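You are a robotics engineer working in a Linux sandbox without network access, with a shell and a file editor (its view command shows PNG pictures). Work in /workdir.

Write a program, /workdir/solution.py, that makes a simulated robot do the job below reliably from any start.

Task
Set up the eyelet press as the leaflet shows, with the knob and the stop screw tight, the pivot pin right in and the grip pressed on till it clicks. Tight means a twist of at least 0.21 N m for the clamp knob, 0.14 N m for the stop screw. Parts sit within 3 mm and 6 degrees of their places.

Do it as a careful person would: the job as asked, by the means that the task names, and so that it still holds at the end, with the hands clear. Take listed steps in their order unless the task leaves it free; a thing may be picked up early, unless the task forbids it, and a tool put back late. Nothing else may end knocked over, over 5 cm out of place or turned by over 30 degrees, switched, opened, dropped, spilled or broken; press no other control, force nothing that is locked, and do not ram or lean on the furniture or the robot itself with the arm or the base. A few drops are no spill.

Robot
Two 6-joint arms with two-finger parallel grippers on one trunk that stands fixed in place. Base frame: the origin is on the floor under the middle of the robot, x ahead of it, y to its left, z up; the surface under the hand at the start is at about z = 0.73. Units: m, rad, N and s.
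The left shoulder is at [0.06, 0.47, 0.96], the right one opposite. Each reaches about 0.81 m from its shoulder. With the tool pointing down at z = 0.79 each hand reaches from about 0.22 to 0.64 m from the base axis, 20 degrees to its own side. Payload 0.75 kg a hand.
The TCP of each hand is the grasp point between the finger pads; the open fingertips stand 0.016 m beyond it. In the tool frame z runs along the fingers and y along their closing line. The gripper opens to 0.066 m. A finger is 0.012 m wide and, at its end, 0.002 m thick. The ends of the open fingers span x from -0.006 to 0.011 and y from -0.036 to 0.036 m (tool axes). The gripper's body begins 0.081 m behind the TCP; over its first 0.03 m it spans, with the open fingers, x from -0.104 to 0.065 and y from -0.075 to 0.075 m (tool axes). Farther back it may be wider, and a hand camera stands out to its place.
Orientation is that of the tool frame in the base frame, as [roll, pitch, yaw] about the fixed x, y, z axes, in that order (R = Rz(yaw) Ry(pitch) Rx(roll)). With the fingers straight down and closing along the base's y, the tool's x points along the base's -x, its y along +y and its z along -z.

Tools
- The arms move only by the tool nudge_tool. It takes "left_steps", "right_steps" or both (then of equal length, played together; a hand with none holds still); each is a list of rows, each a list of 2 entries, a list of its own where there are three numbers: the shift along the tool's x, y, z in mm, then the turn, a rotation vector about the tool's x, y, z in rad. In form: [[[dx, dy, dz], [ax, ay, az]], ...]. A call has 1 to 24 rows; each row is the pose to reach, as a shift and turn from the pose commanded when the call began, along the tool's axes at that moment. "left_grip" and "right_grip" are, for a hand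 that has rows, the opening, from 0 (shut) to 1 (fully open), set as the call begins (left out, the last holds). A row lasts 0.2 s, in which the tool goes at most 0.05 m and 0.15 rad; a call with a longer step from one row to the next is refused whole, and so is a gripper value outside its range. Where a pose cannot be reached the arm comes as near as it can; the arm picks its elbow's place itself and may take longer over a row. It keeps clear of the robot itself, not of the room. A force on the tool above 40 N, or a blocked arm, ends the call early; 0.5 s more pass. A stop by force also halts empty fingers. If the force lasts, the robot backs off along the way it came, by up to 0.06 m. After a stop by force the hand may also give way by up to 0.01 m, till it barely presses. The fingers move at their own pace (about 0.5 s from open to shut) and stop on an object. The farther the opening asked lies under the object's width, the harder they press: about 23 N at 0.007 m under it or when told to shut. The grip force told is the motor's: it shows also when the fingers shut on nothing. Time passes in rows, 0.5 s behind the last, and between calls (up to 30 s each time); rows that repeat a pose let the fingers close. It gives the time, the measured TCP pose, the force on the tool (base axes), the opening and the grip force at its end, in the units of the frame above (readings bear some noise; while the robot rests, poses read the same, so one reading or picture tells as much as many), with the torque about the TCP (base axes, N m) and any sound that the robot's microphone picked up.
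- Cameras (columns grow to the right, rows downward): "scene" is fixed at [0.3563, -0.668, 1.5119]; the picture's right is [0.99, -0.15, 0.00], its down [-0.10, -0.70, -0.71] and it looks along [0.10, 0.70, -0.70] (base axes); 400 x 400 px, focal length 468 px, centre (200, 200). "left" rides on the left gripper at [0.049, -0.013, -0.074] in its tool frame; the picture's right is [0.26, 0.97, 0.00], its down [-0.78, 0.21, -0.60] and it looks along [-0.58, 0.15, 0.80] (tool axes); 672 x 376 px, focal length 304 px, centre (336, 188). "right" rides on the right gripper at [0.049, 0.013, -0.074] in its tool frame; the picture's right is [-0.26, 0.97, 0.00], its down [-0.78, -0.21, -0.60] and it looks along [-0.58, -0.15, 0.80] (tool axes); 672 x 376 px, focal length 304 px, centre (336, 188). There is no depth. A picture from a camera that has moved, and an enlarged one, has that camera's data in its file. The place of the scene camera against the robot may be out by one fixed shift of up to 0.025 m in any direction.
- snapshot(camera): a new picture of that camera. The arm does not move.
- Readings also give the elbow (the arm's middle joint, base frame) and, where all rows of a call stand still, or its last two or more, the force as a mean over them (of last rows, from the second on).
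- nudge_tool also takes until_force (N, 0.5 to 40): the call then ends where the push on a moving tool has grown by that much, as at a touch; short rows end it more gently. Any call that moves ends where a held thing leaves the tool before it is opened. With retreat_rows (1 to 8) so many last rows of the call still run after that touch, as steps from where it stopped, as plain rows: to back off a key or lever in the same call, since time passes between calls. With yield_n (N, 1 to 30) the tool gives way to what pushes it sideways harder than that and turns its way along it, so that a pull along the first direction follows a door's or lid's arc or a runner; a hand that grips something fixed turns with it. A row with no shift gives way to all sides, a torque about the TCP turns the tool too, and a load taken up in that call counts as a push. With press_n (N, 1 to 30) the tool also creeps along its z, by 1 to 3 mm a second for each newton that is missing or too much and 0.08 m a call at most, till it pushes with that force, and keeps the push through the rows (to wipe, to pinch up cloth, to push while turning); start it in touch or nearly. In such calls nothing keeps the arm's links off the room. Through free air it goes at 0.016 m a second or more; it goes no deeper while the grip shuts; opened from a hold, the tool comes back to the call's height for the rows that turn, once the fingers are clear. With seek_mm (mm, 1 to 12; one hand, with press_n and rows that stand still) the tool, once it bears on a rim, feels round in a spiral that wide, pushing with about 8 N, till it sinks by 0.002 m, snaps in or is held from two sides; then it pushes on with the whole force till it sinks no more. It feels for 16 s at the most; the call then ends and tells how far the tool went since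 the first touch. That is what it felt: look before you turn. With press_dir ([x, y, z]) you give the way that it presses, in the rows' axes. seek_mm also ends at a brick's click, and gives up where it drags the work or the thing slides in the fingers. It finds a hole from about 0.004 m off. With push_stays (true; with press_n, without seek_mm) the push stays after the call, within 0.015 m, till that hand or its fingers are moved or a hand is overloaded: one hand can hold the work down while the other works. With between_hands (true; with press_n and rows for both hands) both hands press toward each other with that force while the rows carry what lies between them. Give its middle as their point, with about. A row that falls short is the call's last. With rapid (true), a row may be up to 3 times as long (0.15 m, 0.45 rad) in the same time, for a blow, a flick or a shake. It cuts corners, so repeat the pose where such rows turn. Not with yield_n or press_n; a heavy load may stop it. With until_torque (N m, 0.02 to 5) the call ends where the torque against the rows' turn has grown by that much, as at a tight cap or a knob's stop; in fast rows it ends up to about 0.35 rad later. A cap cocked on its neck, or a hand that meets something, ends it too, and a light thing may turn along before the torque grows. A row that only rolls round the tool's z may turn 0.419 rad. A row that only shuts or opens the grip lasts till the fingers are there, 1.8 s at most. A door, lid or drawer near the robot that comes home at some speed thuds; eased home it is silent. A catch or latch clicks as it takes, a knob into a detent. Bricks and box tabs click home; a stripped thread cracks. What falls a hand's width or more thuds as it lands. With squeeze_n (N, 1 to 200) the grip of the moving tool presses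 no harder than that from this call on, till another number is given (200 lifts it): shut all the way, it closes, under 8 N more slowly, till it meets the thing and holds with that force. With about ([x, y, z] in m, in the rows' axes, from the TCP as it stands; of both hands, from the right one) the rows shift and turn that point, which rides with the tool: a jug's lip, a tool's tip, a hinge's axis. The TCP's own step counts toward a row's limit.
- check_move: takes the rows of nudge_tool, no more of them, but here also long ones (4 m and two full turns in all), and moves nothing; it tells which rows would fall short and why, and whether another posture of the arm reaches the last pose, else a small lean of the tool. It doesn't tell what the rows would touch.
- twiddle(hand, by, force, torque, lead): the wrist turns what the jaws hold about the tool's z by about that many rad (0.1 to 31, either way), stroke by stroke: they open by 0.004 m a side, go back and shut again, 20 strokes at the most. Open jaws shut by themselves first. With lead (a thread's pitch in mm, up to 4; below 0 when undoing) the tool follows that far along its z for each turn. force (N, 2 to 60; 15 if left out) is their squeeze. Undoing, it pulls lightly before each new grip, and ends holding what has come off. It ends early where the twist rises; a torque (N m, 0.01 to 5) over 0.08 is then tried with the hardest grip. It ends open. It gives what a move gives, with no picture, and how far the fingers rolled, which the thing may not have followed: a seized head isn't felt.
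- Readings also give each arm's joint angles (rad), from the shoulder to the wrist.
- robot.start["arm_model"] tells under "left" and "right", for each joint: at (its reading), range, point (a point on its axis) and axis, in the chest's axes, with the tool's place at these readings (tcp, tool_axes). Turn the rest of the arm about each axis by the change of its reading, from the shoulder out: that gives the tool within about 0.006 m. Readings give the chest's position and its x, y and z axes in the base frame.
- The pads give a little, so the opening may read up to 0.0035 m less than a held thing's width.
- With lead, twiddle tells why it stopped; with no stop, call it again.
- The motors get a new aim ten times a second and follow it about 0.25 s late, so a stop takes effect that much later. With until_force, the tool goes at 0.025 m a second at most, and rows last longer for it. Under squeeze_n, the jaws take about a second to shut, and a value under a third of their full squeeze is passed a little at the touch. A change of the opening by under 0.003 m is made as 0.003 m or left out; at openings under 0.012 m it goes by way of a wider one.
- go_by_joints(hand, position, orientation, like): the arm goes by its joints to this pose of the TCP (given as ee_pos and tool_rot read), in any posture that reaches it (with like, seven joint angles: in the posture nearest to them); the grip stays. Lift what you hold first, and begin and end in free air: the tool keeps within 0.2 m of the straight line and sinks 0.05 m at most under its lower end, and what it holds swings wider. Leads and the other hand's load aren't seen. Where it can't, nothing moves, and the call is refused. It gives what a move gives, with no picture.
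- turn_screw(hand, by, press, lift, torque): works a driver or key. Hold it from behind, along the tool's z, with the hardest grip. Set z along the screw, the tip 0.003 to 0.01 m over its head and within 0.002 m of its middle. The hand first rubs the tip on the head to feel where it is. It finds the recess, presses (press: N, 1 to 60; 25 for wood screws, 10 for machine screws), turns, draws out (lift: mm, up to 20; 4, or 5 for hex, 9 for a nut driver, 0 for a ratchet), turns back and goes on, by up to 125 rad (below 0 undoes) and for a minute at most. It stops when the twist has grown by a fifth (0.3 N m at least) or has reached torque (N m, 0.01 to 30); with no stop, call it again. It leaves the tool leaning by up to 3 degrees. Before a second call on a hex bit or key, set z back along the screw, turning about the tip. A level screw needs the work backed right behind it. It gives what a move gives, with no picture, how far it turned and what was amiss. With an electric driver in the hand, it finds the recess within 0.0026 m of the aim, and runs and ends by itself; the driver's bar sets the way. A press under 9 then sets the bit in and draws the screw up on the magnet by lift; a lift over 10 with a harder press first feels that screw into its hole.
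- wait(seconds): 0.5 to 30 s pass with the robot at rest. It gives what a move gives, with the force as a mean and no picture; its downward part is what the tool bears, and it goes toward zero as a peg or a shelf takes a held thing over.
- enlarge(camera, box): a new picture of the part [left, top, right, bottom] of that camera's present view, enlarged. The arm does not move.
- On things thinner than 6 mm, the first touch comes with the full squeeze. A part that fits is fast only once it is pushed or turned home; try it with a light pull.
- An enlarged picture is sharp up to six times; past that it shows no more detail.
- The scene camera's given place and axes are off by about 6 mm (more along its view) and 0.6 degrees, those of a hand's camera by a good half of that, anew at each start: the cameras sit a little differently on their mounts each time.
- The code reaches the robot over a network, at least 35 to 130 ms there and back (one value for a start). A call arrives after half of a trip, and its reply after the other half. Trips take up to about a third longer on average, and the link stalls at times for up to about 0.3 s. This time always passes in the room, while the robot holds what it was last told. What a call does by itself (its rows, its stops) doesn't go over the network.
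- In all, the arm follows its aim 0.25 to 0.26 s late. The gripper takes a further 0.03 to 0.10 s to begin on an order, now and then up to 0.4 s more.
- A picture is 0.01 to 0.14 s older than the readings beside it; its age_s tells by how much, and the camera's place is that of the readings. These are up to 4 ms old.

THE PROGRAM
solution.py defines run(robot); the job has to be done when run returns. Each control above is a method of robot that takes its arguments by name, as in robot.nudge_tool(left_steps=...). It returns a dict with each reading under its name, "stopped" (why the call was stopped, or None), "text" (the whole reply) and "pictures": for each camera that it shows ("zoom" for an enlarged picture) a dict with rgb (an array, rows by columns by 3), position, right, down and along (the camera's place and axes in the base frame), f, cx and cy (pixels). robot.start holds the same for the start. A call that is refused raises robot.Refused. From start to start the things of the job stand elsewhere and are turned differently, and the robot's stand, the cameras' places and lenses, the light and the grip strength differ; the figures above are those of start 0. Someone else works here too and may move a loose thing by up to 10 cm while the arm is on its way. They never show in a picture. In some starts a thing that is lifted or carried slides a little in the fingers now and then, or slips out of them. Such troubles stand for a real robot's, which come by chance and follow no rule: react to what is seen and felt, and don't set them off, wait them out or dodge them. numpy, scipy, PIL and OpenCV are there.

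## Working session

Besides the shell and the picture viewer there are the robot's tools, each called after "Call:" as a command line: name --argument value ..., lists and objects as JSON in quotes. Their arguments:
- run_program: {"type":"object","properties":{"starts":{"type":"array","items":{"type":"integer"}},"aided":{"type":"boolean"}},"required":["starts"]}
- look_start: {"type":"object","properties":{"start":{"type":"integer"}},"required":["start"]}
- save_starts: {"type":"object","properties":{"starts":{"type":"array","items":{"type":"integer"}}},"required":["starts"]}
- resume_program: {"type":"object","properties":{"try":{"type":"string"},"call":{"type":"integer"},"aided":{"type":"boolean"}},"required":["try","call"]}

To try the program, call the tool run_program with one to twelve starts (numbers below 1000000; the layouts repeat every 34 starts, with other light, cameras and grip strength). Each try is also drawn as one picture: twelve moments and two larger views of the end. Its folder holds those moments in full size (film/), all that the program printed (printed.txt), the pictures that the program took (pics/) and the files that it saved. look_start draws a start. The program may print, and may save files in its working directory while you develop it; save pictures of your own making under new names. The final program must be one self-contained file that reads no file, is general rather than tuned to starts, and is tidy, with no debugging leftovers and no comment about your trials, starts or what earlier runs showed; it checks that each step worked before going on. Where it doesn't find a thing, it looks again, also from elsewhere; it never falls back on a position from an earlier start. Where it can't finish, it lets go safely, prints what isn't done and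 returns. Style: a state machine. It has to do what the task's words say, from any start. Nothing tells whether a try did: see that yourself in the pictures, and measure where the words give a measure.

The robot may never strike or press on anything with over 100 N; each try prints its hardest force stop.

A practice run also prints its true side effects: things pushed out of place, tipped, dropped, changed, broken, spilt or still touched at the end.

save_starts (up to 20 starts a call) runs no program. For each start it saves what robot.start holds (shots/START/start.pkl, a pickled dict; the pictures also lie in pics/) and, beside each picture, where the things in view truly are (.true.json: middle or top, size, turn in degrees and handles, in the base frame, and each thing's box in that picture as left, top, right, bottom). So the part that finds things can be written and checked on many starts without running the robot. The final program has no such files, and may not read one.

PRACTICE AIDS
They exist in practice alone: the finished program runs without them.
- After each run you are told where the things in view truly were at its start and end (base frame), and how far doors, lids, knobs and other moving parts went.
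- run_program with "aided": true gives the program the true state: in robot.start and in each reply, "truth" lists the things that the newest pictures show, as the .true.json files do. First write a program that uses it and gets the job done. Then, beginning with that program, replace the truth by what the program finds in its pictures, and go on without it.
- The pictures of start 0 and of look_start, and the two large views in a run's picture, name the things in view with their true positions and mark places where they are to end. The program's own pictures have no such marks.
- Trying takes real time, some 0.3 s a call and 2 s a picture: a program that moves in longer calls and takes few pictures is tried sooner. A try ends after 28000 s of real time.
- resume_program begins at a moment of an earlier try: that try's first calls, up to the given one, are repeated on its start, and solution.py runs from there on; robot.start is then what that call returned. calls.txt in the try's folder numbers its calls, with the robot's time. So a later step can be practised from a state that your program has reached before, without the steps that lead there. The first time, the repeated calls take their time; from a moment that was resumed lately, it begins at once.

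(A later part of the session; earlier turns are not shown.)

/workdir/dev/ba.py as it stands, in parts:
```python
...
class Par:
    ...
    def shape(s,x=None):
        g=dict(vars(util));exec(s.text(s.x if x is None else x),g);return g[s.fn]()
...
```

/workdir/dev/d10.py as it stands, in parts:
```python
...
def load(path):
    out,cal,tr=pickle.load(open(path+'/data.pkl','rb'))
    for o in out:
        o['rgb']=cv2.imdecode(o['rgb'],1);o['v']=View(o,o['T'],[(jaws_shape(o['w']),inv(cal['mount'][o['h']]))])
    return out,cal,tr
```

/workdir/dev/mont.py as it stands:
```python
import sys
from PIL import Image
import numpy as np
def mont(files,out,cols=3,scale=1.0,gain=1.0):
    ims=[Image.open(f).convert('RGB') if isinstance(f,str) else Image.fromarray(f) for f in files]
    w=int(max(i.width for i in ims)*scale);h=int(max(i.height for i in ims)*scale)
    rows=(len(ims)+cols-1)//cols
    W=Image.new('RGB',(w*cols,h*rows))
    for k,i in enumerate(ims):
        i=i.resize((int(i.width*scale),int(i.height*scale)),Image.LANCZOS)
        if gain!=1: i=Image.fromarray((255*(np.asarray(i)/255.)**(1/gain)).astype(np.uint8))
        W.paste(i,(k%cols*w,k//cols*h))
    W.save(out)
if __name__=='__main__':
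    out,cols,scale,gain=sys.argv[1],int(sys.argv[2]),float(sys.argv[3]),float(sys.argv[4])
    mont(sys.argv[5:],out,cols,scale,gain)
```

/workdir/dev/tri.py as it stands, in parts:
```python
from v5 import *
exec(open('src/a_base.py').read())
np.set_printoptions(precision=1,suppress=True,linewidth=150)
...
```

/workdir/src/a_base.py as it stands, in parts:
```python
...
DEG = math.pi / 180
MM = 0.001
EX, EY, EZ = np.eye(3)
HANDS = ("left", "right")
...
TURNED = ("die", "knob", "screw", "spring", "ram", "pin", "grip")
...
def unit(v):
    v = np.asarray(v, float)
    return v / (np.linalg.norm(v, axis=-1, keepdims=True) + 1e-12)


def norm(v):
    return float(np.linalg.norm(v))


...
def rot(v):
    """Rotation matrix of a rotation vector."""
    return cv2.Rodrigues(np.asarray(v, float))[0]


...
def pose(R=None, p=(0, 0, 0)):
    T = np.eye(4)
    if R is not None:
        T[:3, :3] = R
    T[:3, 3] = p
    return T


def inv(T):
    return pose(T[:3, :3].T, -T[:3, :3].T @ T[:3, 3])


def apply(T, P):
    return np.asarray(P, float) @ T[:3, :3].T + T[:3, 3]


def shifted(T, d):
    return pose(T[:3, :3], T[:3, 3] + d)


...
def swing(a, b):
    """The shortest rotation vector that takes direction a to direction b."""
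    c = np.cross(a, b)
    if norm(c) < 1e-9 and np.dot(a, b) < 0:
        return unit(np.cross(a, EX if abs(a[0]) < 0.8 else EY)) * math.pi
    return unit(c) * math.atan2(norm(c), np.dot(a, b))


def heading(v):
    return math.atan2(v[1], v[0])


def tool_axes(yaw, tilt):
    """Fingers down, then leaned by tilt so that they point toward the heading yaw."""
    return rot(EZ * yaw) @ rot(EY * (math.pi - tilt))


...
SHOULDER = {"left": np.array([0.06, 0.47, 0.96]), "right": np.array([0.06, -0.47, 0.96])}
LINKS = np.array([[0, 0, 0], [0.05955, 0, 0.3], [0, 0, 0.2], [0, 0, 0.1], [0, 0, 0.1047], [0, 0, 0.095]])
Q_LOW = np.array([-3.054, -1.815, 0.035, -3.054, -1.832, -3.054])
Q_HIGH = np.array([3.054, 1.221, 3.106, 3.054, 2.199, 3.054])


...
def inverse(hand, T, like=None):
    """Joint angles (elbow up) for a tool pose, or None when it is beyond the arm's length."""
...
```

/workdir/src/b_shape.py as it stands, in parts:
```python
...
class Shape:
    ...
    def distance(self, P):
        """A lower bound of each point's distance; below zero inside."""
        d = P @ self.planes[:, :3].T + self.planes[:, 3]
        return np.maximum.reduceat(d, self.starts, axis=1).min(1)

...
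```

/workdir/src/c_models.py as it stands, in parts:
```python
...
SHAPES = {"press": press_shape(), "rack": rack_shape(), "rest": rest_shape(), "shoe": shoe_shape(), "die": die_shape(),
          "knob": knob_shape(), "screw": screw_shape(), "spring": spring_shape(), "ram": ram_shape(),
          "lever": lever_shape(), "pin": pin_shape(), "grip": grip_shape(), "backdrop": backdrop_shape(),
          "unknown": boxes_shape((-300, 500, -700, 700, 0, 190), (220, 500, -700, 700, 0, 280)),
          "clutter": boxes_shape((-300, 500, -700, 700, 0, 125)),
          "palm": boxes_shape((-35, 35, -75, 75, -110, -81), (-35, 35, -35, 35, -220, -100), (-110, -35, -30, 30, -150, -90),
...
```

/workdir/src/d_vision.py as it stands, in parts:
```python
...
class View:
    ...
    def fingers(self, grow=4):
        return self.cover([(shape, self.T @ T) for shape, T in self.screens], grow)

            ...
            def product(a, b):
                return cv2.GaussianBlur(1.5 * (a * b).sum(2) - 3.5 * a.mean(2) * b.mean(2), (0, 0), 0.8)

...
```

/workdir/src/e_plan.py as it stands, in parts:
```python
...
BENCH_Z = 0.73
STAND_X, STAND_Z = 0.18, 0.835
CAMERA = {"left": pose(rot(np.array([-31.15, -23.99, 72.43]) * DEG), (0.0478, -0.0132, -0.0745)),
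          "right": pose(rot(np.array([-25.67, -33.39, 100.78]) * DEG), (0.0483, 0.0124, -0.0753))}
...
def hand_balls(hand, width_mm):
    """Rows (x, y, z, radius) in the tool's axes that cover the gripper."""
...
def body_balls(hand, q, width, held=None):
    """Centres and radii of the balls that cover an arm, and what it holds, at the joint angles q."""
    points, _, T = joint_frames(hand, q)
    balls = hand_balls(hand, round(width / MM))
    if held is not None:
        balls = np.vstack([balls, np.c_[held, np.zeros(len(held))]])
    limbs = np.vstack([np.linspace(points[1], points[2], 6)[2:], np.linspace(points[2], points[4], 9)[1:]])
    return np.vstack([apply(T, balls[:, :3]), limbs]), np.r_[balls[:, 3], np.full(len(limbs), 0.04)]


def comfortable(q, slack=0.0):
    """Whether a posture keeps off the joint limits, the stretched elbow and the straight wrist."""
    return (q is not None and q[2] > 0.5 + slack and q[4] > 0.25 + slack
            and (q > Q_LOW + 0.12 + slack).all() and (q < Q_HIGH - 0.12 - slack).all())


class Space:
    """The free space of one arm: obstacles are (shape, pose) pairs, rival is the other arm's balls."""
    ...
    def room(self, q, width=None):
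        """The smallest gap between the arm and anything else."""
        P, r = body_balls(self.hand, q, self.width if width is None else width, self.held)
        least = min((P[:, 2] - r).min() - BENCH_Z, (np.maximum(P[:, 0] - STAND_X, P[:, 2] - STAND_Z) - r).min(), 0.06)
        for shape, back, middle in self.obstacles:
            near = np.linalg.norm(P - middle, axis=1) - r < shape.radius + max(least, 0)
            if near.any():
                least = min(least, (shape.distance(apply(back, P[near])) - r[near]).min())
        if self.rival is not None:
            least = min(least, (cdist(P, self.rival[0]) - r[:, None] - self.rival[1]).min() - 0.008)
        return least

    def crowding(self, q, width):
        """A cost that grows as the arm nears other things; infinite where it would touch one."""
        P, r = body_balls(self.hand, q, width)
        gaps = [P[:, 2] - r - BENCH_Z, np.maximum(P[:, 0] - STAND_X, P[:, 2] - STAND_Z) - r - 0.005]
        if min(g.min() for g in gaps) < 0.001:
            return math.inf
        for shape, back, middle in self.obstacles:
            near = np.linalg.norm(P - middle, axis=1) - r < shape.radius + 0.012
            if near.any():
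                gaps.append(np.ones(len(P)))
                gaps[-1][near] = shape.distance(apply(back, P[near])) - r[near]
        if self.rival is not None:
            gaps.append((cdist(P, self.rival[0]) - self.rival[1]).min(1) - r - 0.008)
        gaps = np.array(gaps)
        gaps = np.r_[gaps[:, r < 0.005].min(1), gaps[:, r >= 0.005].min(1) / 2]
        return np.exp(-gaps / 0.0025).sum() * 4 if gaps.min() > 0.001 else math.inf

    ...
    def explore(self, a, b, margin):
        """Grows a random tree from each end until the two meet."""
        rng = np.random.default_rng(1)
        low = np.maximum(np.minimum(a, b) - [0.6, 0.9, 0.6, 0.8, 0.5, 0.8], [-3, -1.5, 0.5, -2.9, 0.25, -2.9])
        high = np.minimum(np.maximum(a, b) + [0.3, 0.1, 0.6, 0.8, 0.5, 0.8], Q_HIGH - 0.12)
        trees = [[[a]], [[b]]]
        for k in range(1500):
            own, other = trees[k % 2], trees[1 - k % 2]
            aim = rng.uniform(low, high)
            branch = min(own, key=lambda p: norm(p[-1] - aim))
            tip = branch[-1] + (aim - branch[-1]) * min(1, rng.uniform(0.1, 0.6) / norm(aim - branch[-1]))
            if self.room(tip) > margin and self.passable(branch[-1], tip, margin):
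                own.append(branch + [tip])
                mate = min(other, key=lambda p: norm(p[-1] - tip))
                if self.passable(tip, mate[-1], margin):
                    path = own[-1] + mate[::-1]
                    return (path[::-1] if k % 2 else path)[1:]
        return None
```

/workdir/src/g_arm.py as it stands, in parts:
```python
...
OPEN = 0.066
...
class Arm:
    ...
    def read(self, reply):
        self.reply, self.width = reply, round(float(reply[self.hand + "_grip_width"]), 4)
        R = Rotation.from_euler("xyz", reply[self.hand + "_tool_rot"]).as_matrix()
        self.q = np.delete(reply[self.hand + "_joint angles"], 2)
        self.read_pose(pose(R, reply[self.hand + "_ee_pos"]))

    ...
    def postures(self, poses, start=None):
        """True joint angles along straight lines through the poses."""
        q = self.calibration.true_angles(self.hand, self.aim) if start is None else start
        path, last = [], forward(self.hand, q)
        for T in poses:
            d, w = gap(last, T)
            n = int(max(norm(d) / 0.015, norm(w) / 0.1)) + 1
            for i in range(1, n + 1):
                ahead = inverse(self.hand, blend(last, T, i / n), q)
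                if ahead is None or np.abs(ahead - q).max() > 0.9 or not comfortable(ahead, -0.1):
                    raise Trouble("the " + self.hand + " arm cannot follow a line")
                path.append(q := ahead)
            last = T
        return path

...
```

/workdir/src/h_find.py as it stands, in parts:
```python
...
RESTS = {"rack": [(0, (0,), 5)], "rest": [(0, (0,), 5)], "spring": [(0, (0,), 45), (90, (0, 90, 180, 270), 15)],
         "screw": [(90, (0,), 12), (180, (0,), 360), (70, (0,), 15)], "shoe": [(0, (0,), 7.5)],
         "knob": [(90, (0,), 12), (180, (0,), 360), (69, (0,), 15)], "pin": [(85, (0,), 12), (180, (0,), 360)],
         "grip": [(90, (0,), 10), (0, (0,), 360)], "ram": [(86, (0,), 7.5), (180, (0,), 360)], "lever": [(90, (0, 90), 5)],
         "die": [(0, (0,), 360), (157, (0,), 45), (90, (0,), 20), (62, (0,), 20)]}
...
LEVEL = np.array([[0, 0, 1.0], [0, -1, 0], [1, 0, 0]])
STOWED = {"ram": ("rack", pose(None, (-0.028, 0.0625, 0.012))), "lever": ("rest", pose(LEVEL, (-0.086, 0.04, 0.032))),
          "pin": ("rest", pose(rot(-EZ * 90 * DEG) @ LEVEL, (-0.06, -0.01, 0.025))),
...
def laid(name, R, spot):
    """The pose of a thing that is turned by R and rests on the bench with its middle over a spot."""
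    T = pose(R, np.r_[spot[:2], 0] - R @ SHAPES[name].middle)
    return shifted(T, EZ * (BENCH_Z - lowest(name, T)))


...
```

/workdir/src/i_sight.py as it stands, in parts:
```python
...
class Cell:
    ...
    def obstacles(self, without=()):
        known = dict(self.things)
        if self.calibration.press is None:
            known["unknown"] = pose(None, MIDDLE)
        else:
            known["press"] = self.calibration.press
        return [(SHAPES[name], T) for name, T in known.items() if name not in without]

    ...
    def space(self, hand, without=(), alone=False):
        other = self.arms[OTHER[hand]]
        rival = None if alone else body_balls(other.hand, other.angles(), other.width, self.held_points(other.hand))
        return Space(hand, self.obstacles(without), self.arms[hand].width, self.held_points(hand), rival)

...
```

```bash
cd /workdir && sed -i 's/pose(LEVEL, (-0.086, 0.04, 0.032))/pose(LEVEL, (-0.088, 0.04, 0.032))/' src/h_find.py && python - <<'E'
p='src/e_plan.py';s=open(p).read()
s=s.replace('''def comfortable(''','''def off_stand(P):
    """Distance of points from the robot's stand and the feet of its arms."""
    feet = np.maximum(np.hypot(P[:, 0] - 0.06, np.abs(P[:, 1]) - 0.47) - 0.075, P[:, 2] - 0.97)
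    return np.minimum(np.maximum(P[:, 0] - STAND_X, P[:, 2] - STAND_Z), feet)


def strain(q):
    """A cost that grows as a posture nears the ends of the arm's range."""
    if not comfortable(q):
        return math.inf
    excess = np.maximum([0.95 - q[2], q[2] - 2.6, 0.75 - q[4], q[4] - 1.8, abs(q[3]) - 2.2, abs(q[5]) - 2.5], 0)
    return 8 * excess @ excess + 0.3 * q[3] ** 2 + 0.05 * q[5] ** 2


def comfortable(''')
s=s.replace("(np.maximum(P[:, 0] - STAND_X, P[:, 2] - STAND_Z) - r).min(), 0.06)","(off_stand(P) - r).min(), 0.06)")
s=s.replace("np.maximum(P[:, 0] - STAND_X, P[:, 2] - STAND_Z) - r - 0.005]","off_stand(P) - r - 0.005]")
open(p,'w').write(s)
E
cat > src/j_hold.py <<'E'


# --------------------------------------------------------- choosing a grasp

class Seat:
    """A part's place in the press's frame, the way it goes in, and how far (mm) before the place it is let go and lined up."""

    def __init__(self, R, place, way, release, entry):
        self.T, self.way = pose(R, np.multiply(place, MM)), unit(way)
        self.release, self.entry = release * MM, entry * MM

    def before(self, press, distance):
        return press @ shifted(self.T, -self.way * distance)


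FORWARD = rot(-EZ * 90 * DEG) @ LEVEL
SEATS = {"shoe": Seat(None, (0, 0, 14), EX, 14, 62), "die": Seat(None, (0, 0, 14.2), -EZ, 2, 13),
         "knob": Seat(None, (-60, 0, 5.6), -EZ, 6, 22), "screw": Seat(None, (0, -38, 111), -EZ, 4, 13),
         "spring": Seat(None, (0, 0, 120), -EZ, 0, 8), "ram": Seat(None, (0, 0, 46), -EZ, 0, 106),
         "lever": Seat(FORWARD, (0, 44, 164), (0, 1, -1), 0, 28), "pin": Seat(rot(EZ * math.pi) @ LEVEL, (14.5, 44, 164), EX, 0, 33),
         "grip": Seat(FORWARD, (0, -94, 164), EY, 0, 41)}
# Where each part may be pinched: how far along it (mm), its width there (mm), and the cost of that choice.
PINCHES = {"shoe": [(-38, 29.8, 0), (-50, 29.8, 3), (-22, 29.8, 4)], "die": [(15, 22, 0), (17.5, 22, 0.5)], "knob": [(32.5, 27.2, 0), (35.5, 27.2, 1.5)],
           "screw": [(28, 21.2, 0), (31, 21.2, 2), (12.5, 10.5, 5)], "spring": [(17, 21.5, 0)], "ram": [(105, 26, 0), (70, 13.9, 4)],
           "lever": [(73, 12.1, 0), (88, 12.1, 4)], "pin": [(39.5, 17.8, 0), (43, 17.8, 1.5)], "grip": [(31, 21.3, 0), (42, 21.3, 2)]}


class Hold:
    """A way to hold a part: the part's pose G in the tool's frame, and its width between the fingers."""

    def __init__(self, G, width, cost=0.0):
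        self.G, self.width, self.cost = G, width, cost


@lru_cache(maxsize=None)
def holds(name):
    found = []
    for (along, width, cost), lean in itertools.product(PINCHES[name], range(-170, 171, 10)):
        for depth, yaw in itertools.product((7, 11.5), (0,) if name in TURNED else (0, math.pi)):
            R = (LEVEL if name == "lever" else np.eye(3)) @ tool_axes(yaw, lean * DEG)
            pinch = np.array([0, 0, along], float)
            if name == "shoe":
                depth, pinch = 13, np.array([along, 0, 3.5 * math.cos(lean * DEG) + 5.6 * abs(math.sin(lean * DEG)) + depth / 4.5])
            G = inv(pose(R, (pinch - R @ (2.2, 0, depth)) * MM))
            balls = hand_balls("left", round(width) + 2)
            if (name in TURNED or abs(lean) <= 70) and (SHAPES[name].distance(apply(inv(G), balls[:, :3])) > balls[:, 3]).all():
                ideal = 70 if name in ("pin", "grip") else 0
                found.append(Hold(G, width * MM, cost + 0.2 * (depth - 7) + ((abs(lean) - ideal) / 70) ** 2))
    return found


def flipped(T):
    """The spring's pose, end for end."""
    return T @ pose(rot(EX * math.pi), (0, 0, 0.026))


def alike(name, T, step=15):
    """All the poses in which a part looks the same as in T."""
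    if name not in TURNED:
        return [T] + [T @ pose(rot(EZ * math.pi))] * (name == "lever")
    R = rot(EZ * heading(T[:3, 2])) @ rot(EY * math.acos(np.clip(T[2, 2], -1, 1)))
    poses = [pose(R @ rot(EZ * spin * DEG), T[:3, 3]) for spin in range(0, 360, step)]
    return poses + [flipped(P) for P in poses if name == "spring"]


def matched(name, T, like):
    """Of the poses in which a part looks the same as in T, the one nearest to another."""
    if name not in TURNED:
        return min(alike(name, T), key=lambda P: norm(gap(P, like)[1]))
    if name == "spring" and T[:3, 2] @ like[:3, 2] < 0:
        T = flipped(T)
    return pose(rot(swing(like[:3, 2], T[:3, 2])) @ like[:3, :3], T[:3, 3])


class Stance:
    """The tool's pose T where a hand takes or leaves a part, with the shifts by which the part gets clear from there."""

    def __init__(self, hand, hold, T, exits, seated=False):
        self.hand, self.hold, self.T, self.exits, self.seated = hand, hold, T, exits, seated
        self.q = inverse(hand, T)
        self.cost = strain(self.q) + (0 if seated else 8 * T[2, 1] ** 2)
        self.checked, self.opening, self.back = False, OPEN, EZ

    def passage(self, space, shifts, width):
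        """The worst cost met when the tool is shifted so."""
        worst, last = 0.0, self.q
        for d in shifts:
            q = inverse(self.hand, shifted(self.T, d))
            if not comfortable(q) or np.abs(q - last).max() > 0.8:
                return math.inf
            worst, last = max(worst, space.crowding(q, width) + strain(q) - strain(self.q)), q
            if worst == math.inf:
                break
        return worst

    def check(self, space):
        """Adds the cost of nearby things, and settles how wide the fingers open and how the empty hand comes and goes."""
        self.checked = True
        extra, self.opening = min((space.crowding(self.q, self.hold.width + gap) + cost, self.hold.width + gap)
                                  for gap, cost in ((0.02, 0), (0.012, 0.5), (0.007, 2)))
        if extra < math.inf:
            ways = [(-self.T[:3, 2], 0), (unit(EZ - self.T[:3, 1] * self.T[2, 1]), 0.7)]
            coming, self.back = min(((self.passage(space, np.outer((0.012, 0.03, 0.06), way), self.opening) + cost, way)
                                     for way, cost in ways), key=lambda option: option[0])
            stops = [np.zeros(3)] + list(self.exits)
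            shifts = [d for a, b in zip(stops, stops[1:]) for d in np.linspace(a, b, int(norm(b - a) / 0.025) + 2)[1:]]
            extra += (coming + self.passage(space, shifts, self.hold.width)) / 2
        self.cost += extra


def cheapest_chain(name, places, spaces, goals, held=None):
    """The stances, taking and leaving by turns, that bring a part from the first place, or from a hand, to a goal.

    Each place is (pose, exits, seated). Stances are checked against the surroundings only when they come into question.
    """
    grips = [held] * bool(held) + [(hand, hold) for hand in spaces for hold in holds(name)]
    table = {}
    for i, (P, exits, seated) in enumerate(places):
        poses = np.array(alike(name, P))
        for k, (hand, hold) in enumerate(grips):
            tools = poses @ inv(hold.G)
            slant = 0.75 if i == 0 or seated or (held and k == 0) else 0.1
            tools = tools[(tools[:, 2, 2] < (0.2 if seated else -0.3)) & (np.abs(tools[:, 2, 1]) < slant)]
            table[i, k] = sorted((Stance(hand, hold, T, exits, seated) for T in tools), key=lambda stance: stance.cost)
    costs = np.array([[table[i, k][0].cost if table[i, k] else math.inf for k in range(len(grips))] for i in range(len(places))])
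    fees = np.array([hold.cost + 7 for _, hold in grips])
    while True:
        in_hand = [np.r_[0, np.full(len(grips) - 1, math.inf)] if held else costs[0] + fees]
        lying = [(in_hand[0] + costs).min(1)]
        for _ in range(3):
            in_hand.append((lying[-1][:, None] + costs).min(0) + fees)
            lying.append((in_hand[-1] + costs).min(1))
        total, moves, place = min((lying[n][i], n, i) for n in range(4) for i in goals)
        if total == math.inf:
            return []
        cells = []
        for n in range(moves, -1, -1):
            k = (in_hand[n] + costs[place]).argmin()
            cells.append((place, k))
            place = (lying[n - 1] + costs[:, k]).argmin() if n else 0
            cells += [(place, k)] * bool(n or not held)
        cell = next((cell for cell in cells[-1:] + cells if not table[cell][0].checked), None)
        if cell is None:
            return [table[cell][0] for cell in cells[::-1]]
        table[cell][0].check(spaces[grips[cell[1]][0]])
        table[cell].sort(key=lambda stance: stance.cost)
        costs[cell] = table[cell][0].cost
E
cat > src/k_work.py <<'E'


# ------------------------------------------------------------------ handling

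# The tilts in which a part may be put down on the bench.
LAID = {"shoe": (0,), "die": (0, 62), "knob": (90, 180), "screw": (90, 180), "spring": (0, 90), "ram": (86,), "lever": (90,),
        "pin": (85, 180), "grip": (90,)}


class Handler(Cell):
    """Takes parts up and puts them down."""

    def __init__(self, robot):
        super().__init__(robot)
        self.fitted, self.ground = [], []

    def free_spots(self, name):
        """Clear spots of the bench, among those where things have been seen to stand: one for each hand and one for both."""
        press = self.calibration.press
        self.ground += [apply(T, np.vstack(SHAPES[n].pieces)[::5])[:, :2] for n, T in self.things.items() if n in RESTS]
        self.ground.append(apply(press, [(-0.17, -0.1, 0), (-0.17, 0.2, 0), (0.05, 0, 0)])[:, :2])
        hull = ConvexHull(np.vstack(self.ground))
        self.ground = [hull.points[hull.vertices]]
        cells = np.array([(x, y, BENCH_Z + 0.005) for x in np.arange(0.26, 0.62, 0.01) for y in np.arange(-0.4, 0.45, 0.01)])
        cells = cells[(cells[:, :2] @ hull.equations[:, :2].T + hull.equations[:, 2]).max(1) < 0]
        room = np.min([shape.distance(apply(inv(T), cells)) for shape, T in self.obstacles([name])], axis=0) - SHAPES[name].radius
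        tight = np.maximum(0.07 - room, 0) ** 2 * 40 + 10 * (room < 0.008)
        reach = [np.abs(np.linalg.norm((cells - SHOULDER[hand])[:, :2], axis=1) - 0.42) for hand in HANDS]
        return [cells[(tight + far).argmin()] for far in reach + [np.maximum(*reach)]]

    def plan(self, name, aside=False, hands=HANDS, without=()):
        """Stances that bring a part to its seat, or only out of the way."""
        press, seat, up = self.calibration.press, SEATS[name], [EZ * (0.05 if name == "ram" else 0.035)]
        held = next(((hand, Hold(G, self.arms[hand].width + 0.002)) for hand, (n, G) in self.held.items() if n == name), None)
        places = [] if held else [(self.things[name], up, False)]
        for spot, tilt in itertools.product(self.free_spots(name), LAID[name]):
            places += [(laid(name, rot(EZ * yaw * DEG) @ rot(EY * tilt * DEG), spot), up, False)
                       for yaw in range(0, 360, 30 if tilt % 180 else 360)]
        goals = range(not held, len(places))
        if not aside:
            out = press[:3, :3] @ seat.way * (seat.release - seat.entry)
            places.append((seat.before(press, seat.release), [out] + [out + EZ * 0.02] * (name == "shoe"), True))
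            goals = [len(places) - 1]
        spaces = {hand: Space(hand, self.obstacles((name,) + tuple(without)), OPEN) for hand in hands}
        return cheapest_chain(name, places, spaces, goals, held)
E
cat > dev/p1.py <<'E'
from util import *
def note(*a): pass
class R: pass
def offline(path,cls=None):
    d=pickle.load(open(path,'rb'));r=R();r.start=d['start'];c=(cls or Handler)(r)
    vars(c).update(d['cell']);vars(c.calibration).update(d['cal'])
    for h in HANDS: vars(c.arms[h]).update(d['arms'][h])
    c.things.pop('clutter',None)
    return c
def desc(s):
    G=s.hold.G
    return '%s c%.1f+%.1f tilt%.0f cam%+.1f open+%.0f q%s'%(s.hand[0],s.cost,s.hold.cost,math.acos(-s.T[2,2])/DEG,s.T[2,0],(s.opening-s.hold.width)/MM,np.round(s.q[2:],1))
if __name__=='__main__':
  for path in sys.argv[1:]:
    c=offline(path+'/state_sur.pkl');print(path,c.calibration.press[:2,3],heading(c.calibration.press[:3,0])/DEG)
    for n in SEATS:
        t=time.time();ch=c.plan(n)
        print('  ',n,'%.1fs'%(time.time()-t),' | '.join(desc(s) for s in ch))
        c.things[n]=c.calibration.press@SEATS[n].T
E
python dev/p1.py runs/014_start0 runs/014_start2 runs/014_start17
```

```text
runs/014_start0 [ 0.55 -0.04] 13.712056576812934
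   shoe 0.1s 
   die 1.3s 
   knob 3.4s l c2.4+1.9 tilt20 cam-0.3 open+20 q[ 1.7 -0.5  0.5  1.2] | l c1.7+1.9 tilt20 cam-0.3 open+20 q[ 1.3  0.   0.6 -0. ] | r c1.8+2.9 tilt10 cam+0.2 open+20 q[1.3 0.2 0.9 1.8] | r c0.6+2.9 tilt10 cam+0.2 open+20 q[ 1.4 -0.1  1.1 -0.7] | r c1.5+1.2 tilt50 cam-0.8 open+20 q[ 2.   1.6  0.8 -2.5] | r c1.5+1.2 tilt40 cam+0.6 open+20 q[ 1.5 -1.   0.5 -1.7]
   screw 2.8s l c5.2+8.4 tilt25 cam-0.3 open+12 q[ 2.2  1.1  0.3 -1.1] | l c3.6+8.4 tilt20 cam-0.3 open+20 q[ 1.3  0.   0.6 -0. ] | r c2.1+1.6 tilt30 cam-0.5 open+20 q[ 1.5  0.7  0.9 -1.8] | r c0.9+1.6 tilt60 cam+0.9 open+20 q[1.4 1.4 0.7 1.3]
   spring 1.2s r c1.6+1.1 tilt30 cam-0.5 open+20 q[ 1.4 -0.6  0.5  1.1] | r c3.3+1.1 tilt30 cam-0.5 open+20 q[ 1.   0.2  0.9 -0.5]
   ram 2.1s l c0.5+1.6 tilt60 cam+0.9 open+20 q[1.8 1.2 1.2 0.8] | l c1.7+1.6 tilt26 cam-0.4 open+20 q[ 1.4 -0.6  0.8  1.7] | r c1.7+1.6 tilt26 cam-0.4 open+20 q[ 1.4 -0.6  0.8  1.7] | r c1.8+1.6 tilt60 cam+0.9 open+20 q[1.3 1.4 0.7 1.3]
   lever 0.3s 
   pin 0.8s r c1.5+0.9 tilt20 cam-0.3 open+20 q[ 1.9  0.3  0.4 -0.6] | r c1.4+0.9 tilt36 cam-0.3 open+20 q[1.1 0.4 0.8 0.4]
   grip 0.5s r c0.9+0.2 tilt10 cam+0.2 open+20 q[ 1.4 -0.2  0.9 -1.8] | r c0.2+0.2 tilt31 cam+0.2 open+20 q[ 1.2 -0.5  0.9 -0.9]
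runs/014_start2 [ 0.58 -0.03] 11.058402322819157
   shoe 0.1s 
   die 1.8s 
   knob 0.6s 
   screw 2.5s l c5.1+3.9 tilt20 cam+0.3 open+20 q[ 1.2 -0.4  1.1 -1.1] | l c4.8+3.9 tilt20 cam+0.3 open+20 q[ 1.3 -0.4  0.9 -1.8] | r c4.3+1.6 tilt30 cam-0.5 open+20 q[ 1.3 -0.7  0.8  1.6] | r c1.6+1.6 tilt60 cam+0.9 open+20 q[1.4 1.5 0.5 1.3]
   spring 2.3s l c0.6+0.1 tilt20 cam-0.3 open+20 q[ 1.8 -0.5  0.8  2. ] | l c1.2+0.1 tilt20 cam-0.3 open+20 q[ 1.4  0.   0.6 -0.1] | r c1.5+1.2 tilt40 cam-0.6 open+20 q[ 1.5 -1.1  0.6  1.8] | r c5.3+1.2 tilt40 cam-0.6 open+20 q[ 1.   0.4  0.7 -0.7]
   ram 1.7s l c0.6+1.6 tilt60 cam+0.9 open+20 q[1.6 1.3 1.1 1. ] | l c1.9+1.6 tilt26 cam-0.4 open+20 q[ 1.4 -0.6  0.8  1.6] | r c2.6+1.4 tilt36 cam-0.6 open+20 q[ 1.4 -0.8  0.9  1.9] | r c2.0+1.4 tilt50 cam+0.8 open+20 q[1.2 0.8 0.5 2.1]
   lever 0.3s 
   pin 0.7s r c1.5+0.9 tilt20 cam-0.3 open+20 q[ 1.9 -0.3  0.4  0.5] | r c2.8+0.9 tilt48 cam-0.2 open+20 q[1.  0.8 0.7 0.1]
   grip 0.4s r c0.7+0.0 tilt10 cam-0.2 open+20 q[ 1.5  0.2  0.9 -1.8] | r c0.2+0.0 tilt31 cam-0.2 open+20 q[ 1.2  0.   0.7 -1.3]
runs/014_start17 [0.38 0.12] 11.798684791454685
   shoe 0.4s l c3.5+1.3 tilt20 cam-0.3 open+20 q[ 1.6  0.1  1.2 -2.9] | l c5.5+1.3 tilt20 cam-0.3 open+20 q[ 1.8 -0.5  0.7  1.7]
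   die 2.7s l c4.4+1.9 tilt50 cam-0.8 open+12 q[ 2.4  1.7  0.8 -2.9] | l c3.6+1.9 tilt50 cam-0.8 open+20 q[ 1.5 -1.   1.2  2.3]
   knob 2.6s l c0.7+2.2 tilt10 cam-0.2 open+20 q[ 2.  -0.3  0.6  1.6] | l c0.8+2.2 tilt10 cam-0.2 open+20 q[ 2.1  0.3  0.6 -1.5] | l c1.5+1.4 tilt40 cam+0.6 open+20 q[2.1 1.2 0.8 0.6] | l c1.5+1.4 tilt50 cam-0.8 open+20 q[ 1.6 -0.9  1.2  2.4]
   screw 1.0s l c2.2+1.9 tilt20 cam-0.3 open+20 q[ 2.3 -0.7  0.6  2.2] | l c1.1+1.9 tilt70 cam+0.9 open+20 q[ 1.6 -1.3  1.3 -0.9]
   spring 1.2s l c0.3+0.9 tilt10 cam-0.2 open+20 q[ 1.6  0.2  0.9 -1.9] | l c0.2+0.9 tilt10 cam-0.2 open+20 q[ 1.6  0.1  1.  -0.6]
   ram 0.5s l c0.0+0.0 tilt0 cam-0.0 open+20 q[ 2.3 -0.   0.8  0.1] | l c0.1+0.0 tilt0 cam-0.0 open+20 q[ 1.4  0.   1.2 -0.5]
   lever 0.4s r c1.3+0.3 tilt40 cam+0.6 open+20 q[1.6 1.2 0.5 1.4] | r c1.5+0.3 tilt40 cam+0.6 open+20 q[1.  0.7 1.  2. ]
   pin 1.1s l c2.5+1.0 tilt40 cam+0.6 open+20 q[ 1.5 -1.   0.7 -1.4] | l c1.3+1.0 tilt42 cam+0.6 open+20 q[ 1.8 -0.8  1.2 -1.5]
   grip 0.5s r c0.8+0.0 tilt10 cam+0.2 open+20 q[1.7 0.2 0.7 2.4] | r c0.3+0.0 tilt18 cam+0.2 open+20 q[ 1.2 -0.1  1.   2.3]
```

```bash
cd /workdir && cat > dev/p2.py <<'E'
from p1 import *
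import collections
def why(c,n,seated):
    press,seat=c.calibration.press,SEATS[n]
    out = press[:3, :3] @ seat.way * (seat.release - seat.entry)
    P,ex=(seat.before(press,seat.release),[out]) if seated else (c.things[n],[EZ*.035])
    names={id(v):k for k,v in SHAPES.items()}
    for h in HANDS:
        sp=Space(h,c.obstacles((n,)),OPEN);cnt=collections.Counter()
        for H in holds(n):
            for A in alike(n,P):
                T=A@inv(H.G)
                if T[2,2]>.2: continue
                s=Stance(h,H,T,ex,seated)
                if s.q is None: cnt['far']+=1;continue
                if s.cost==math.inf: cnt['q3' if s.q[2]<.5 else 'q5' if abs(s.q[4])<.25 else 'lim%d'%np.argmax(np.maximum(Q_LOW-s.q,s.q-Q_HIGH))]+=1;continue
                if sp.crowding(s.q,H.width+.007)==math.inf:
                    B,r=body_balls(h,s.q,H.width+.007);g={'bench':(B[:,2]-r).min()-BENCH_Z,'stand':(off_stand(B)-r).min()-.005}
                    for sh,back,_ in sp.obstacles: g[names[id(sh)]]=(sh.distance(apply(back,B))-r).min()
                    cnt[min(g,key=g.get)]+=1;continue
                s.check(sp);cnt['ok' if s.cost<math.inf else 'passage']+=1
        print('     ',n,'seat' if seated else 'pick',h,dict(cnt))
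if __name__=='__main__':
  for path in sys.argv[1:]:
    c=offline(path+'/state_sur.pkl');print(path)
    for n in SEATS:
        if not c.plan(n): why(c,n,0);why(c,n,1)
        c.things[n]=c.calibration.press@SEATS[n].T
E
python dev/p2.py runs/014_start0 runs/014_start2
```

```text
runs/014_start0
      shoe pick left {'lim3': 12, 'far': 86, 'rack': 5, 'q5': 15, 'lim5': 34, 'lim1': 2, 'stand': 10, 'bench': 1, 'ok': 9, 'passage': 4, 'q3': 2}
      shoe pick right {'far': 180}
      shoe seat left {'far': 180}
      shoe seat right {'far': 90, 'bench': 15, 'ok': 26, 'stand': 24, 'press': 15, 'q3': 2, 'lim1': 8}
      die pick left {'far': 779, 'lim1': 343, 'lim3': 16, 'q3': 29, 'bench': 109, 'knob': 4, 'ram': 225, 'rack': 80, 'stand': 266, 'q5': 24, 'backdrop': 3, 'lim5': 77, 'ok': 55, 'press': 2, 'passage': 4}
      die pick right {'far': 2016}
      die seat left {'far': 1655, 'lim1': 234, 'q3': 51, 'lim3': 9, 'press': 32, 'q5': 16, 'bench': 1, 'lim5': 18}
      die seat right {'far': 1428, 'lim1': 257, 'lim3': 12, 'bench': 44, 'q3': 45, 'rest': 10, 'stand': 85, 'q5': 19, 'press': 83, 'lever': 4, 'lim5': 29}
      lever pick left {'far': 111}
      lever pick right {'lim1': 14, 'far': 31, 'bench': 4, 'stand': 58, 'q3': 4}
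      lever seat left {'stand': 11, 'far': 95, 'lim1': 2, 'q3': 1, 'press': 2}
      lever seat right {'far': 84, 'stand': 23, 'q3': 4}
runs/014_start2
      shoe pick left {'lim3': 26, 'lim1': 16, 'ram': 14, 'rack': 6, 'q5': 20, 'lim5': 74, 'ok': 18, 'q3': 4, 'passage': 2}
      shoe pick right {'far': 180}
      shoe seat left {'far': 180}
      shoe seat right {'far': 102, 'bench': 18, 'stand': 50, 'q3': 2, 'lim1': 8}
      die pick left {'lim1': 362, 'far': 944, 'bench': 114, 'lim3': 6, 'q3': 37, 'stand': 317, 'rack': 8, 'ok': 142, 'passage': 10, 'q5': 16, 'lim5': 60}
      die pick right {'far': 790, 'lim1': 343, 'lim3': 24, 'q3': 35, 'bench': 102, 'stand': 365, 'rest': 9, 'ok': 239, 'pin': 6, 'q5': 31, 'lever': 4, 'lim5': 68}
      die seat left {'far': 1754, 'lim1': 211, 'q3': 15, 'lim3': 8, 'q5': 16, 'lim5': 12}
      die seat right {'far': 1567, 'lim1': 257, 'q3': 43, 'lim3': 3, 'bench': 18, 'rest': 17, 'stand': 58, 'q5': 18, 'lever': 6, 'press': 13, 'lim5': 16}
      knob pick left {'lim1': 487, 'far': 1344, 'q3': 32, 'bench': 72, 'stand': 30, 'ram': 107, 'rack': 43, 'lim3': 33, 'q5': 25, 'lim5': 20, 'screw': 6, 'backdrop': 1}
      knob pick right {'far': 2200}
      knob seat left {'far': 1606, 'q3': 28, 'lim1': 236, 'lim3': 12, 'bench': 9, 'press': 22, 'stand': 63, 'q5': 20, 'lim5': 20}
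      knob seat right {'far': 1289, 'lim1': 241, 'lim3': 20, 'bench': 44, 'stand': 184, 'rest': 22, 'lever': 15, 'q3': 57, 'ok': 72, 'q5': 24, 'pin': 4, 'lim5': 40, 'press': 4}
      lever pick left {'far': 111}
      lever pick right {'far': 6, 'lim1': 31, 'q3': 4, 'stand': 70}
      lever seat left {'lim1': 4, 'far': 104, 'q3': 3}
      lever seat right {'far': 104, 'q3': 7}
```

```bash
cd /workdir && python - <<'E'
p='src/e_plan.py';s=open(p).read()
s=s.replace('''def off_stand(P):
    """Distance of points from the robot's stand and the feet of its arms."""
    feet = np.maximum(np.hypot(P[:, 0] - 0.06, np.abs(P[:, 1]) - 0.47) - 0.075, P[:, 2] - 0.97)
''','''def off_stand(P):
    """Distance of an arm's balls from the robot's stand and, but for the upper arm's, from the feet of the arms."""
    feet = np.maximum(np.hypot(P[:, 0] - 0.06, np.abs(P[:, 1]) - 0.47) - 0.075, P[:, 2] - 0.97)
    feet[-4:] = 1
''')
s=s.replace("np.vstack([np.linspace(points[1], points[2], 6)[2:], np.linspace(points[2], points[4], 9)[1:]])","np.vstack([np.linspace(points[2], points[4], 9)[1:], np.linspace(points[1], points[2], 6)[2:]])")
s=s.replace('''    return (q is not None and q[2] > 0.5 + slack and q[4] > 0.25 + slack
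            and (q > Q_LOW + 0.12 + slack).all() and (q < Q_HIGH - 0.12 - slack).all())''','''    return q is not None and (q > EASY_LOW + slack).all() and (q < EASY_HIGH - slack).all()''')
s=s.replace('''CAMERA = {"left"''','''EASY_LOW = np.array([-2.9, -1.6, 0.45, -2.93, 0.2, -2.9])
EASY_HIGH = np.array([2.9, 1.19, 2.95, 2.93, 2.08, 2.9])
CAMERA = {"left"''')
s=s.replace("[-3, -1.5, 0.5, -2.9, 0.25, -2.9])","EASY_LOW)").replace("Q_HIGH - 0.12)","EASY_HIGH)")
s=s.replace("[0.95 - q[2], q[2] - 2.6, 0.75 - q[4]","[q[1] - 1, 0.95 - q[2], q[2] - 2.6, 0.6 - q[4]")
open(p,'w').write(s)
p='src/a_base.py';s=open(p).read()
s=s.replace('''Q_LOW = np.array([-3.054, -1.815, 0.035, -3.054, -1.832, -3.054])
Q_HIGH = np.array([3.054, 1.221, 3.106, 3.054, 2.199, 3.054])
''','')
open(p,'w').write(s)
p='src/g_arm.py';s=open(p).read()
s=s.replace("comfortable(ahead, -0.1)","comfortable(ahead, -0.08)")
open(p,'w').write(s)
E
grep -n "Q_LOW\|Q_HIGH" src/*; python dev/p2.py runs/014_start0 runs/014_start2 runs/014_start9 runs/013_start{4,6,16}
python - <<'E'
import sys;sys.path.insert(0,'dev')
from util import *
seen={}
for f in sorted(glob.glob('runs/*/state_cal.pkl')):
    P=pickle.load(open(f,'rb'))['cal']['press'];seen[int(f.split('start')[1].split('/')[0])]=P
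for k,P in sorted(seen.items()): print(k,P[:2,3],round(heading(P[:3,0])/DEG),[apply(inv(P),SHOULDER[h])[:2] for h in HANDS])
E
```

```text
runs/014_start0
0 [ 0.55 -0.04] 14 [array([-0.35,  0.61]), array([-0.58, -0.3 ])]
2 [ 0.58 -0.03] 11 [array([-0.42,  0.59]), array([-0.6 , -0.33])]
4 [0.51 0.02] -8 [array([-0.51,  0.38]), array([-0.37, -0.55])]
5 [0.54 0.02] 33 [array([-0.16,  0.63]), array([-0.67, -0.16])]
6 [ 0.52 -0.08] -4 [array([-0.5 ,  0.51]), array([-0.43, -0.42])]
7 [ 0.5  -0.13] 3 [array([-0.4 ,  0.62]), array([-0.46, -0.32])]
8 [0.49 0.02] 7 [array([-0.37,  0.5 ]), array([-0.49, -0.43])]
9 [ 0.39 -0.06] 1 [array([-0.32,  0.54]), array([-0.33, -0.4 ])]
11 [0.45 0.09] 8 [array([-0.33,  0.43]), array([-0.47, -0.5 ])]
12 [ 0.54 -0.12] 12 [array([-0.35,  0.67]), array([-0.54, -0.25])]
15 [0.39 0.16] 13 [array([-0.25,  0.37]), array([-0.47, -0.54])]
16 [0.4 0.1] 6 [array([-0.31,  0.4 ]), array([-0.4 , -0.54])]
17 [0.38 0.12] 12 [array([-0.24,  0.41]), array([-0.43, -0.51])]
19 [ 0.41 -0.18] 6 [array([-0.28,  0.69]), array([-0.38, -0.25])]Traceback (most recent call last):
  File "/workdir/dev/p2.py", line 27, in <module>
    if not c.plan(n): why(c,n,0);why(c,n,1)
                      ~~~^^^^^^^
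  File "/workdir/dev/p2.py", line 16, in why
    if s.cost==math.inf: cnt['q3' if s.q[2]<.5 else 'q5' if abs(s.q[4])<.25 else 'lim%d'%np.argmax(np.maximum(Q_LOW-s.q,s.q-Q_HIGH))]+=1;continue
                                                                                                              ^^^^^
NameError: name 'Q_LOW' is not defined
```

```bash
cd /workdir && sed -i 's/Q_LOW/EASY_LOW/;s/Q_HIGH/EASY_HIGH/' dev/p2.py && python dev/p2.py runs/014_start0 runs/014_start2 runs/014_start9 runs/013_start{4,6,16}
```

```text
runs/014_start0
      shoe pick left {'lim3': 12, 'far': 86, 'rack': 6, 'q5': 12, 'lim5': 38, 'lim1': 2, 'ok': 20, 'q3': 2, 'passage': 2}
      shoe pick right {'far': 180}
      shoe seat left {'far': 180}
      shoe seat right {'far': 90, 'bench': 18, 'ok': 40, 'press': 28, 'q3': 2, 'lim1': 2}
      lever pick left {'far': 111}
      lever pick right {'bench': 7, 'far': 31, 'ok': 64, 'q3': 4, 'rest': 3, 'lim1': 2}
      lever seat left {'press': 12, 'far': 95, 'passage': 3, 'q3': 1}
      lever seat right {'far': 84, 'ok': 25, 'passage': 2}
runs/014_start2
      knob pick left {'lim1': 369, 'far': 1344, 'q3': 32, 'bench': 164, 'ram': 142, 'backdrop': 9, 'rack': 42, 'lim3': 47, 'q5': 9, 'lim5': 36, 'screw': 6}
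      knob pick right {'far': 2200}
      knob seat left {'far': 1606, 'q3': 28, 'lim1': 149, 'lim3': 13, 'bench': 36, 'press': 69, 'q5': 14, 'ok': 70, 'passage': 5, 'lim5': 26}
      knob seat right {'far': 1289, 'lim1': 116, 'lim3': 20, 'bench': 77, 'ok': 269, 'rest': 28, 'lever': 24, 'q3': 57, 'q5': 12, 'pin': 4, 'press': 64, 'lim5': 52, 'grip': 4}
      lever pick left {'far': 111}
      lever pick right {'far': 6, 'bench': 2, 'q3': 4, 'ok': 82, 'lim1': 17}
      lever seat left {'lim1': 2, 'press': 2, 'far': 104, 'q3': 3}
      lever seat right {'far': 104, 'q3': 7}
runs/014_start9
      shoe pick left {'far': 40, 'bench': 28, 'q3': 2, 'ok': 22, 'stand': 79, 'lim1': 7, 'rack': 2}
      shoe pick right {'lim3': 18, 'far': 58, 'q5': 22, 'lim5': 48, 'lim1': 2, 'stand': 28, 'q3': 4}
      shoe seat left {'far': 88, 'lim1': 16, 'stand': 36, 'press': 18, 'q3': 4, 'ok': 6, 'passage': 12}
      shoe seat right {'far': 28, 'stand': 48, 'q3': 4, 'press': 74, 'ok': 6, 'passage': 12, 'lim1': 8}
      spring pick left {'press': 265, 'shoe': 70, 'q3': 32, 'far': 1136, 'lim1': 178, 'q5': 16, 'lim5': 56, 'stand': 106, 'lim3': 20, 'bench': 63, 'knob': 26}
      spring pick right {'press': 423, 'shoe': 106, 'knob': 114, 'lim5': 152, 'screw': 115, 'q5': 24, 'lim1': 182, 'q3': 28, 'far': 464, 'stand': 184, 'rest': 22, 'bench': 118, 'lim3': 24, 'lever': 10, 'die': 2}
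      spring seat left {'far': 1257, 'q3': 69, 'press': 498, 'q5': 16, 'lim5': 42, 'lim1': 20, 'lim3': 16, 'stand': 40, 'passage': 2, 'ok': 8}
      spring seat right {'press': 645, 'lim5': 83, 'q3': 25, 'far': 581, 'screw': 292, 'q5': 17, 'lim1': 45, 'stand': 70, 'lim3': 12, 'rest': 23, 'lever': 9, 'pin': 5, 'ok': 156, 'passage': 5}
runs/013_start4
runs/013_start6
      die pick left {'far': 1240, 'q3': 24, 'lim1': 191, 'bench': 308, 'press': 32, 'q5': 9, 'lim3': 24, 'lim5': 36}
      die pick right {'bench': 527, 'shoe': 12, 'lim5': 128, 'ok': 6, 'press': 122, 'q5': 28, 'lim1': 187, 'q3': 25, 'far': 801, 'lim3': 28}
      die seat left {'far': 1722, 'lim1': 178, 'q3': 18, 'bench': 14, 'press': 58, 'q5': 8, 'lim5': 16, 'lim3': 1, 'passage': 1}
      die seat right {'far': 1135, 'lim1': 152, 'lim3': 16, 'q3': 80, 'bench': 125, 'rest': 16, 'press': 325, 'shoe': 46, 'pin': 4, 'q5': 17, 'lim5': 60, 'ok': 31, 'passage': 9}
runs/013_start16
      shoe pick left {'lim1': 16, 'stand': 68, 'bench': 1, 'press': 53, 'ok': 26, 'lim5': 16}
      shoe pick right {'far': 180}
      shoe seat left {'far': 16, 'stand': 38, 'q3': 4, 'lim1': 12, 'press': 88, 'passage': 8, 'ok': 14}
      shoe seat right {'far': 112, 'lim1': 37, 'stand': 12, 'q3': 6, 'ok': 4, 'passage': 8, 'press': 1}
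```

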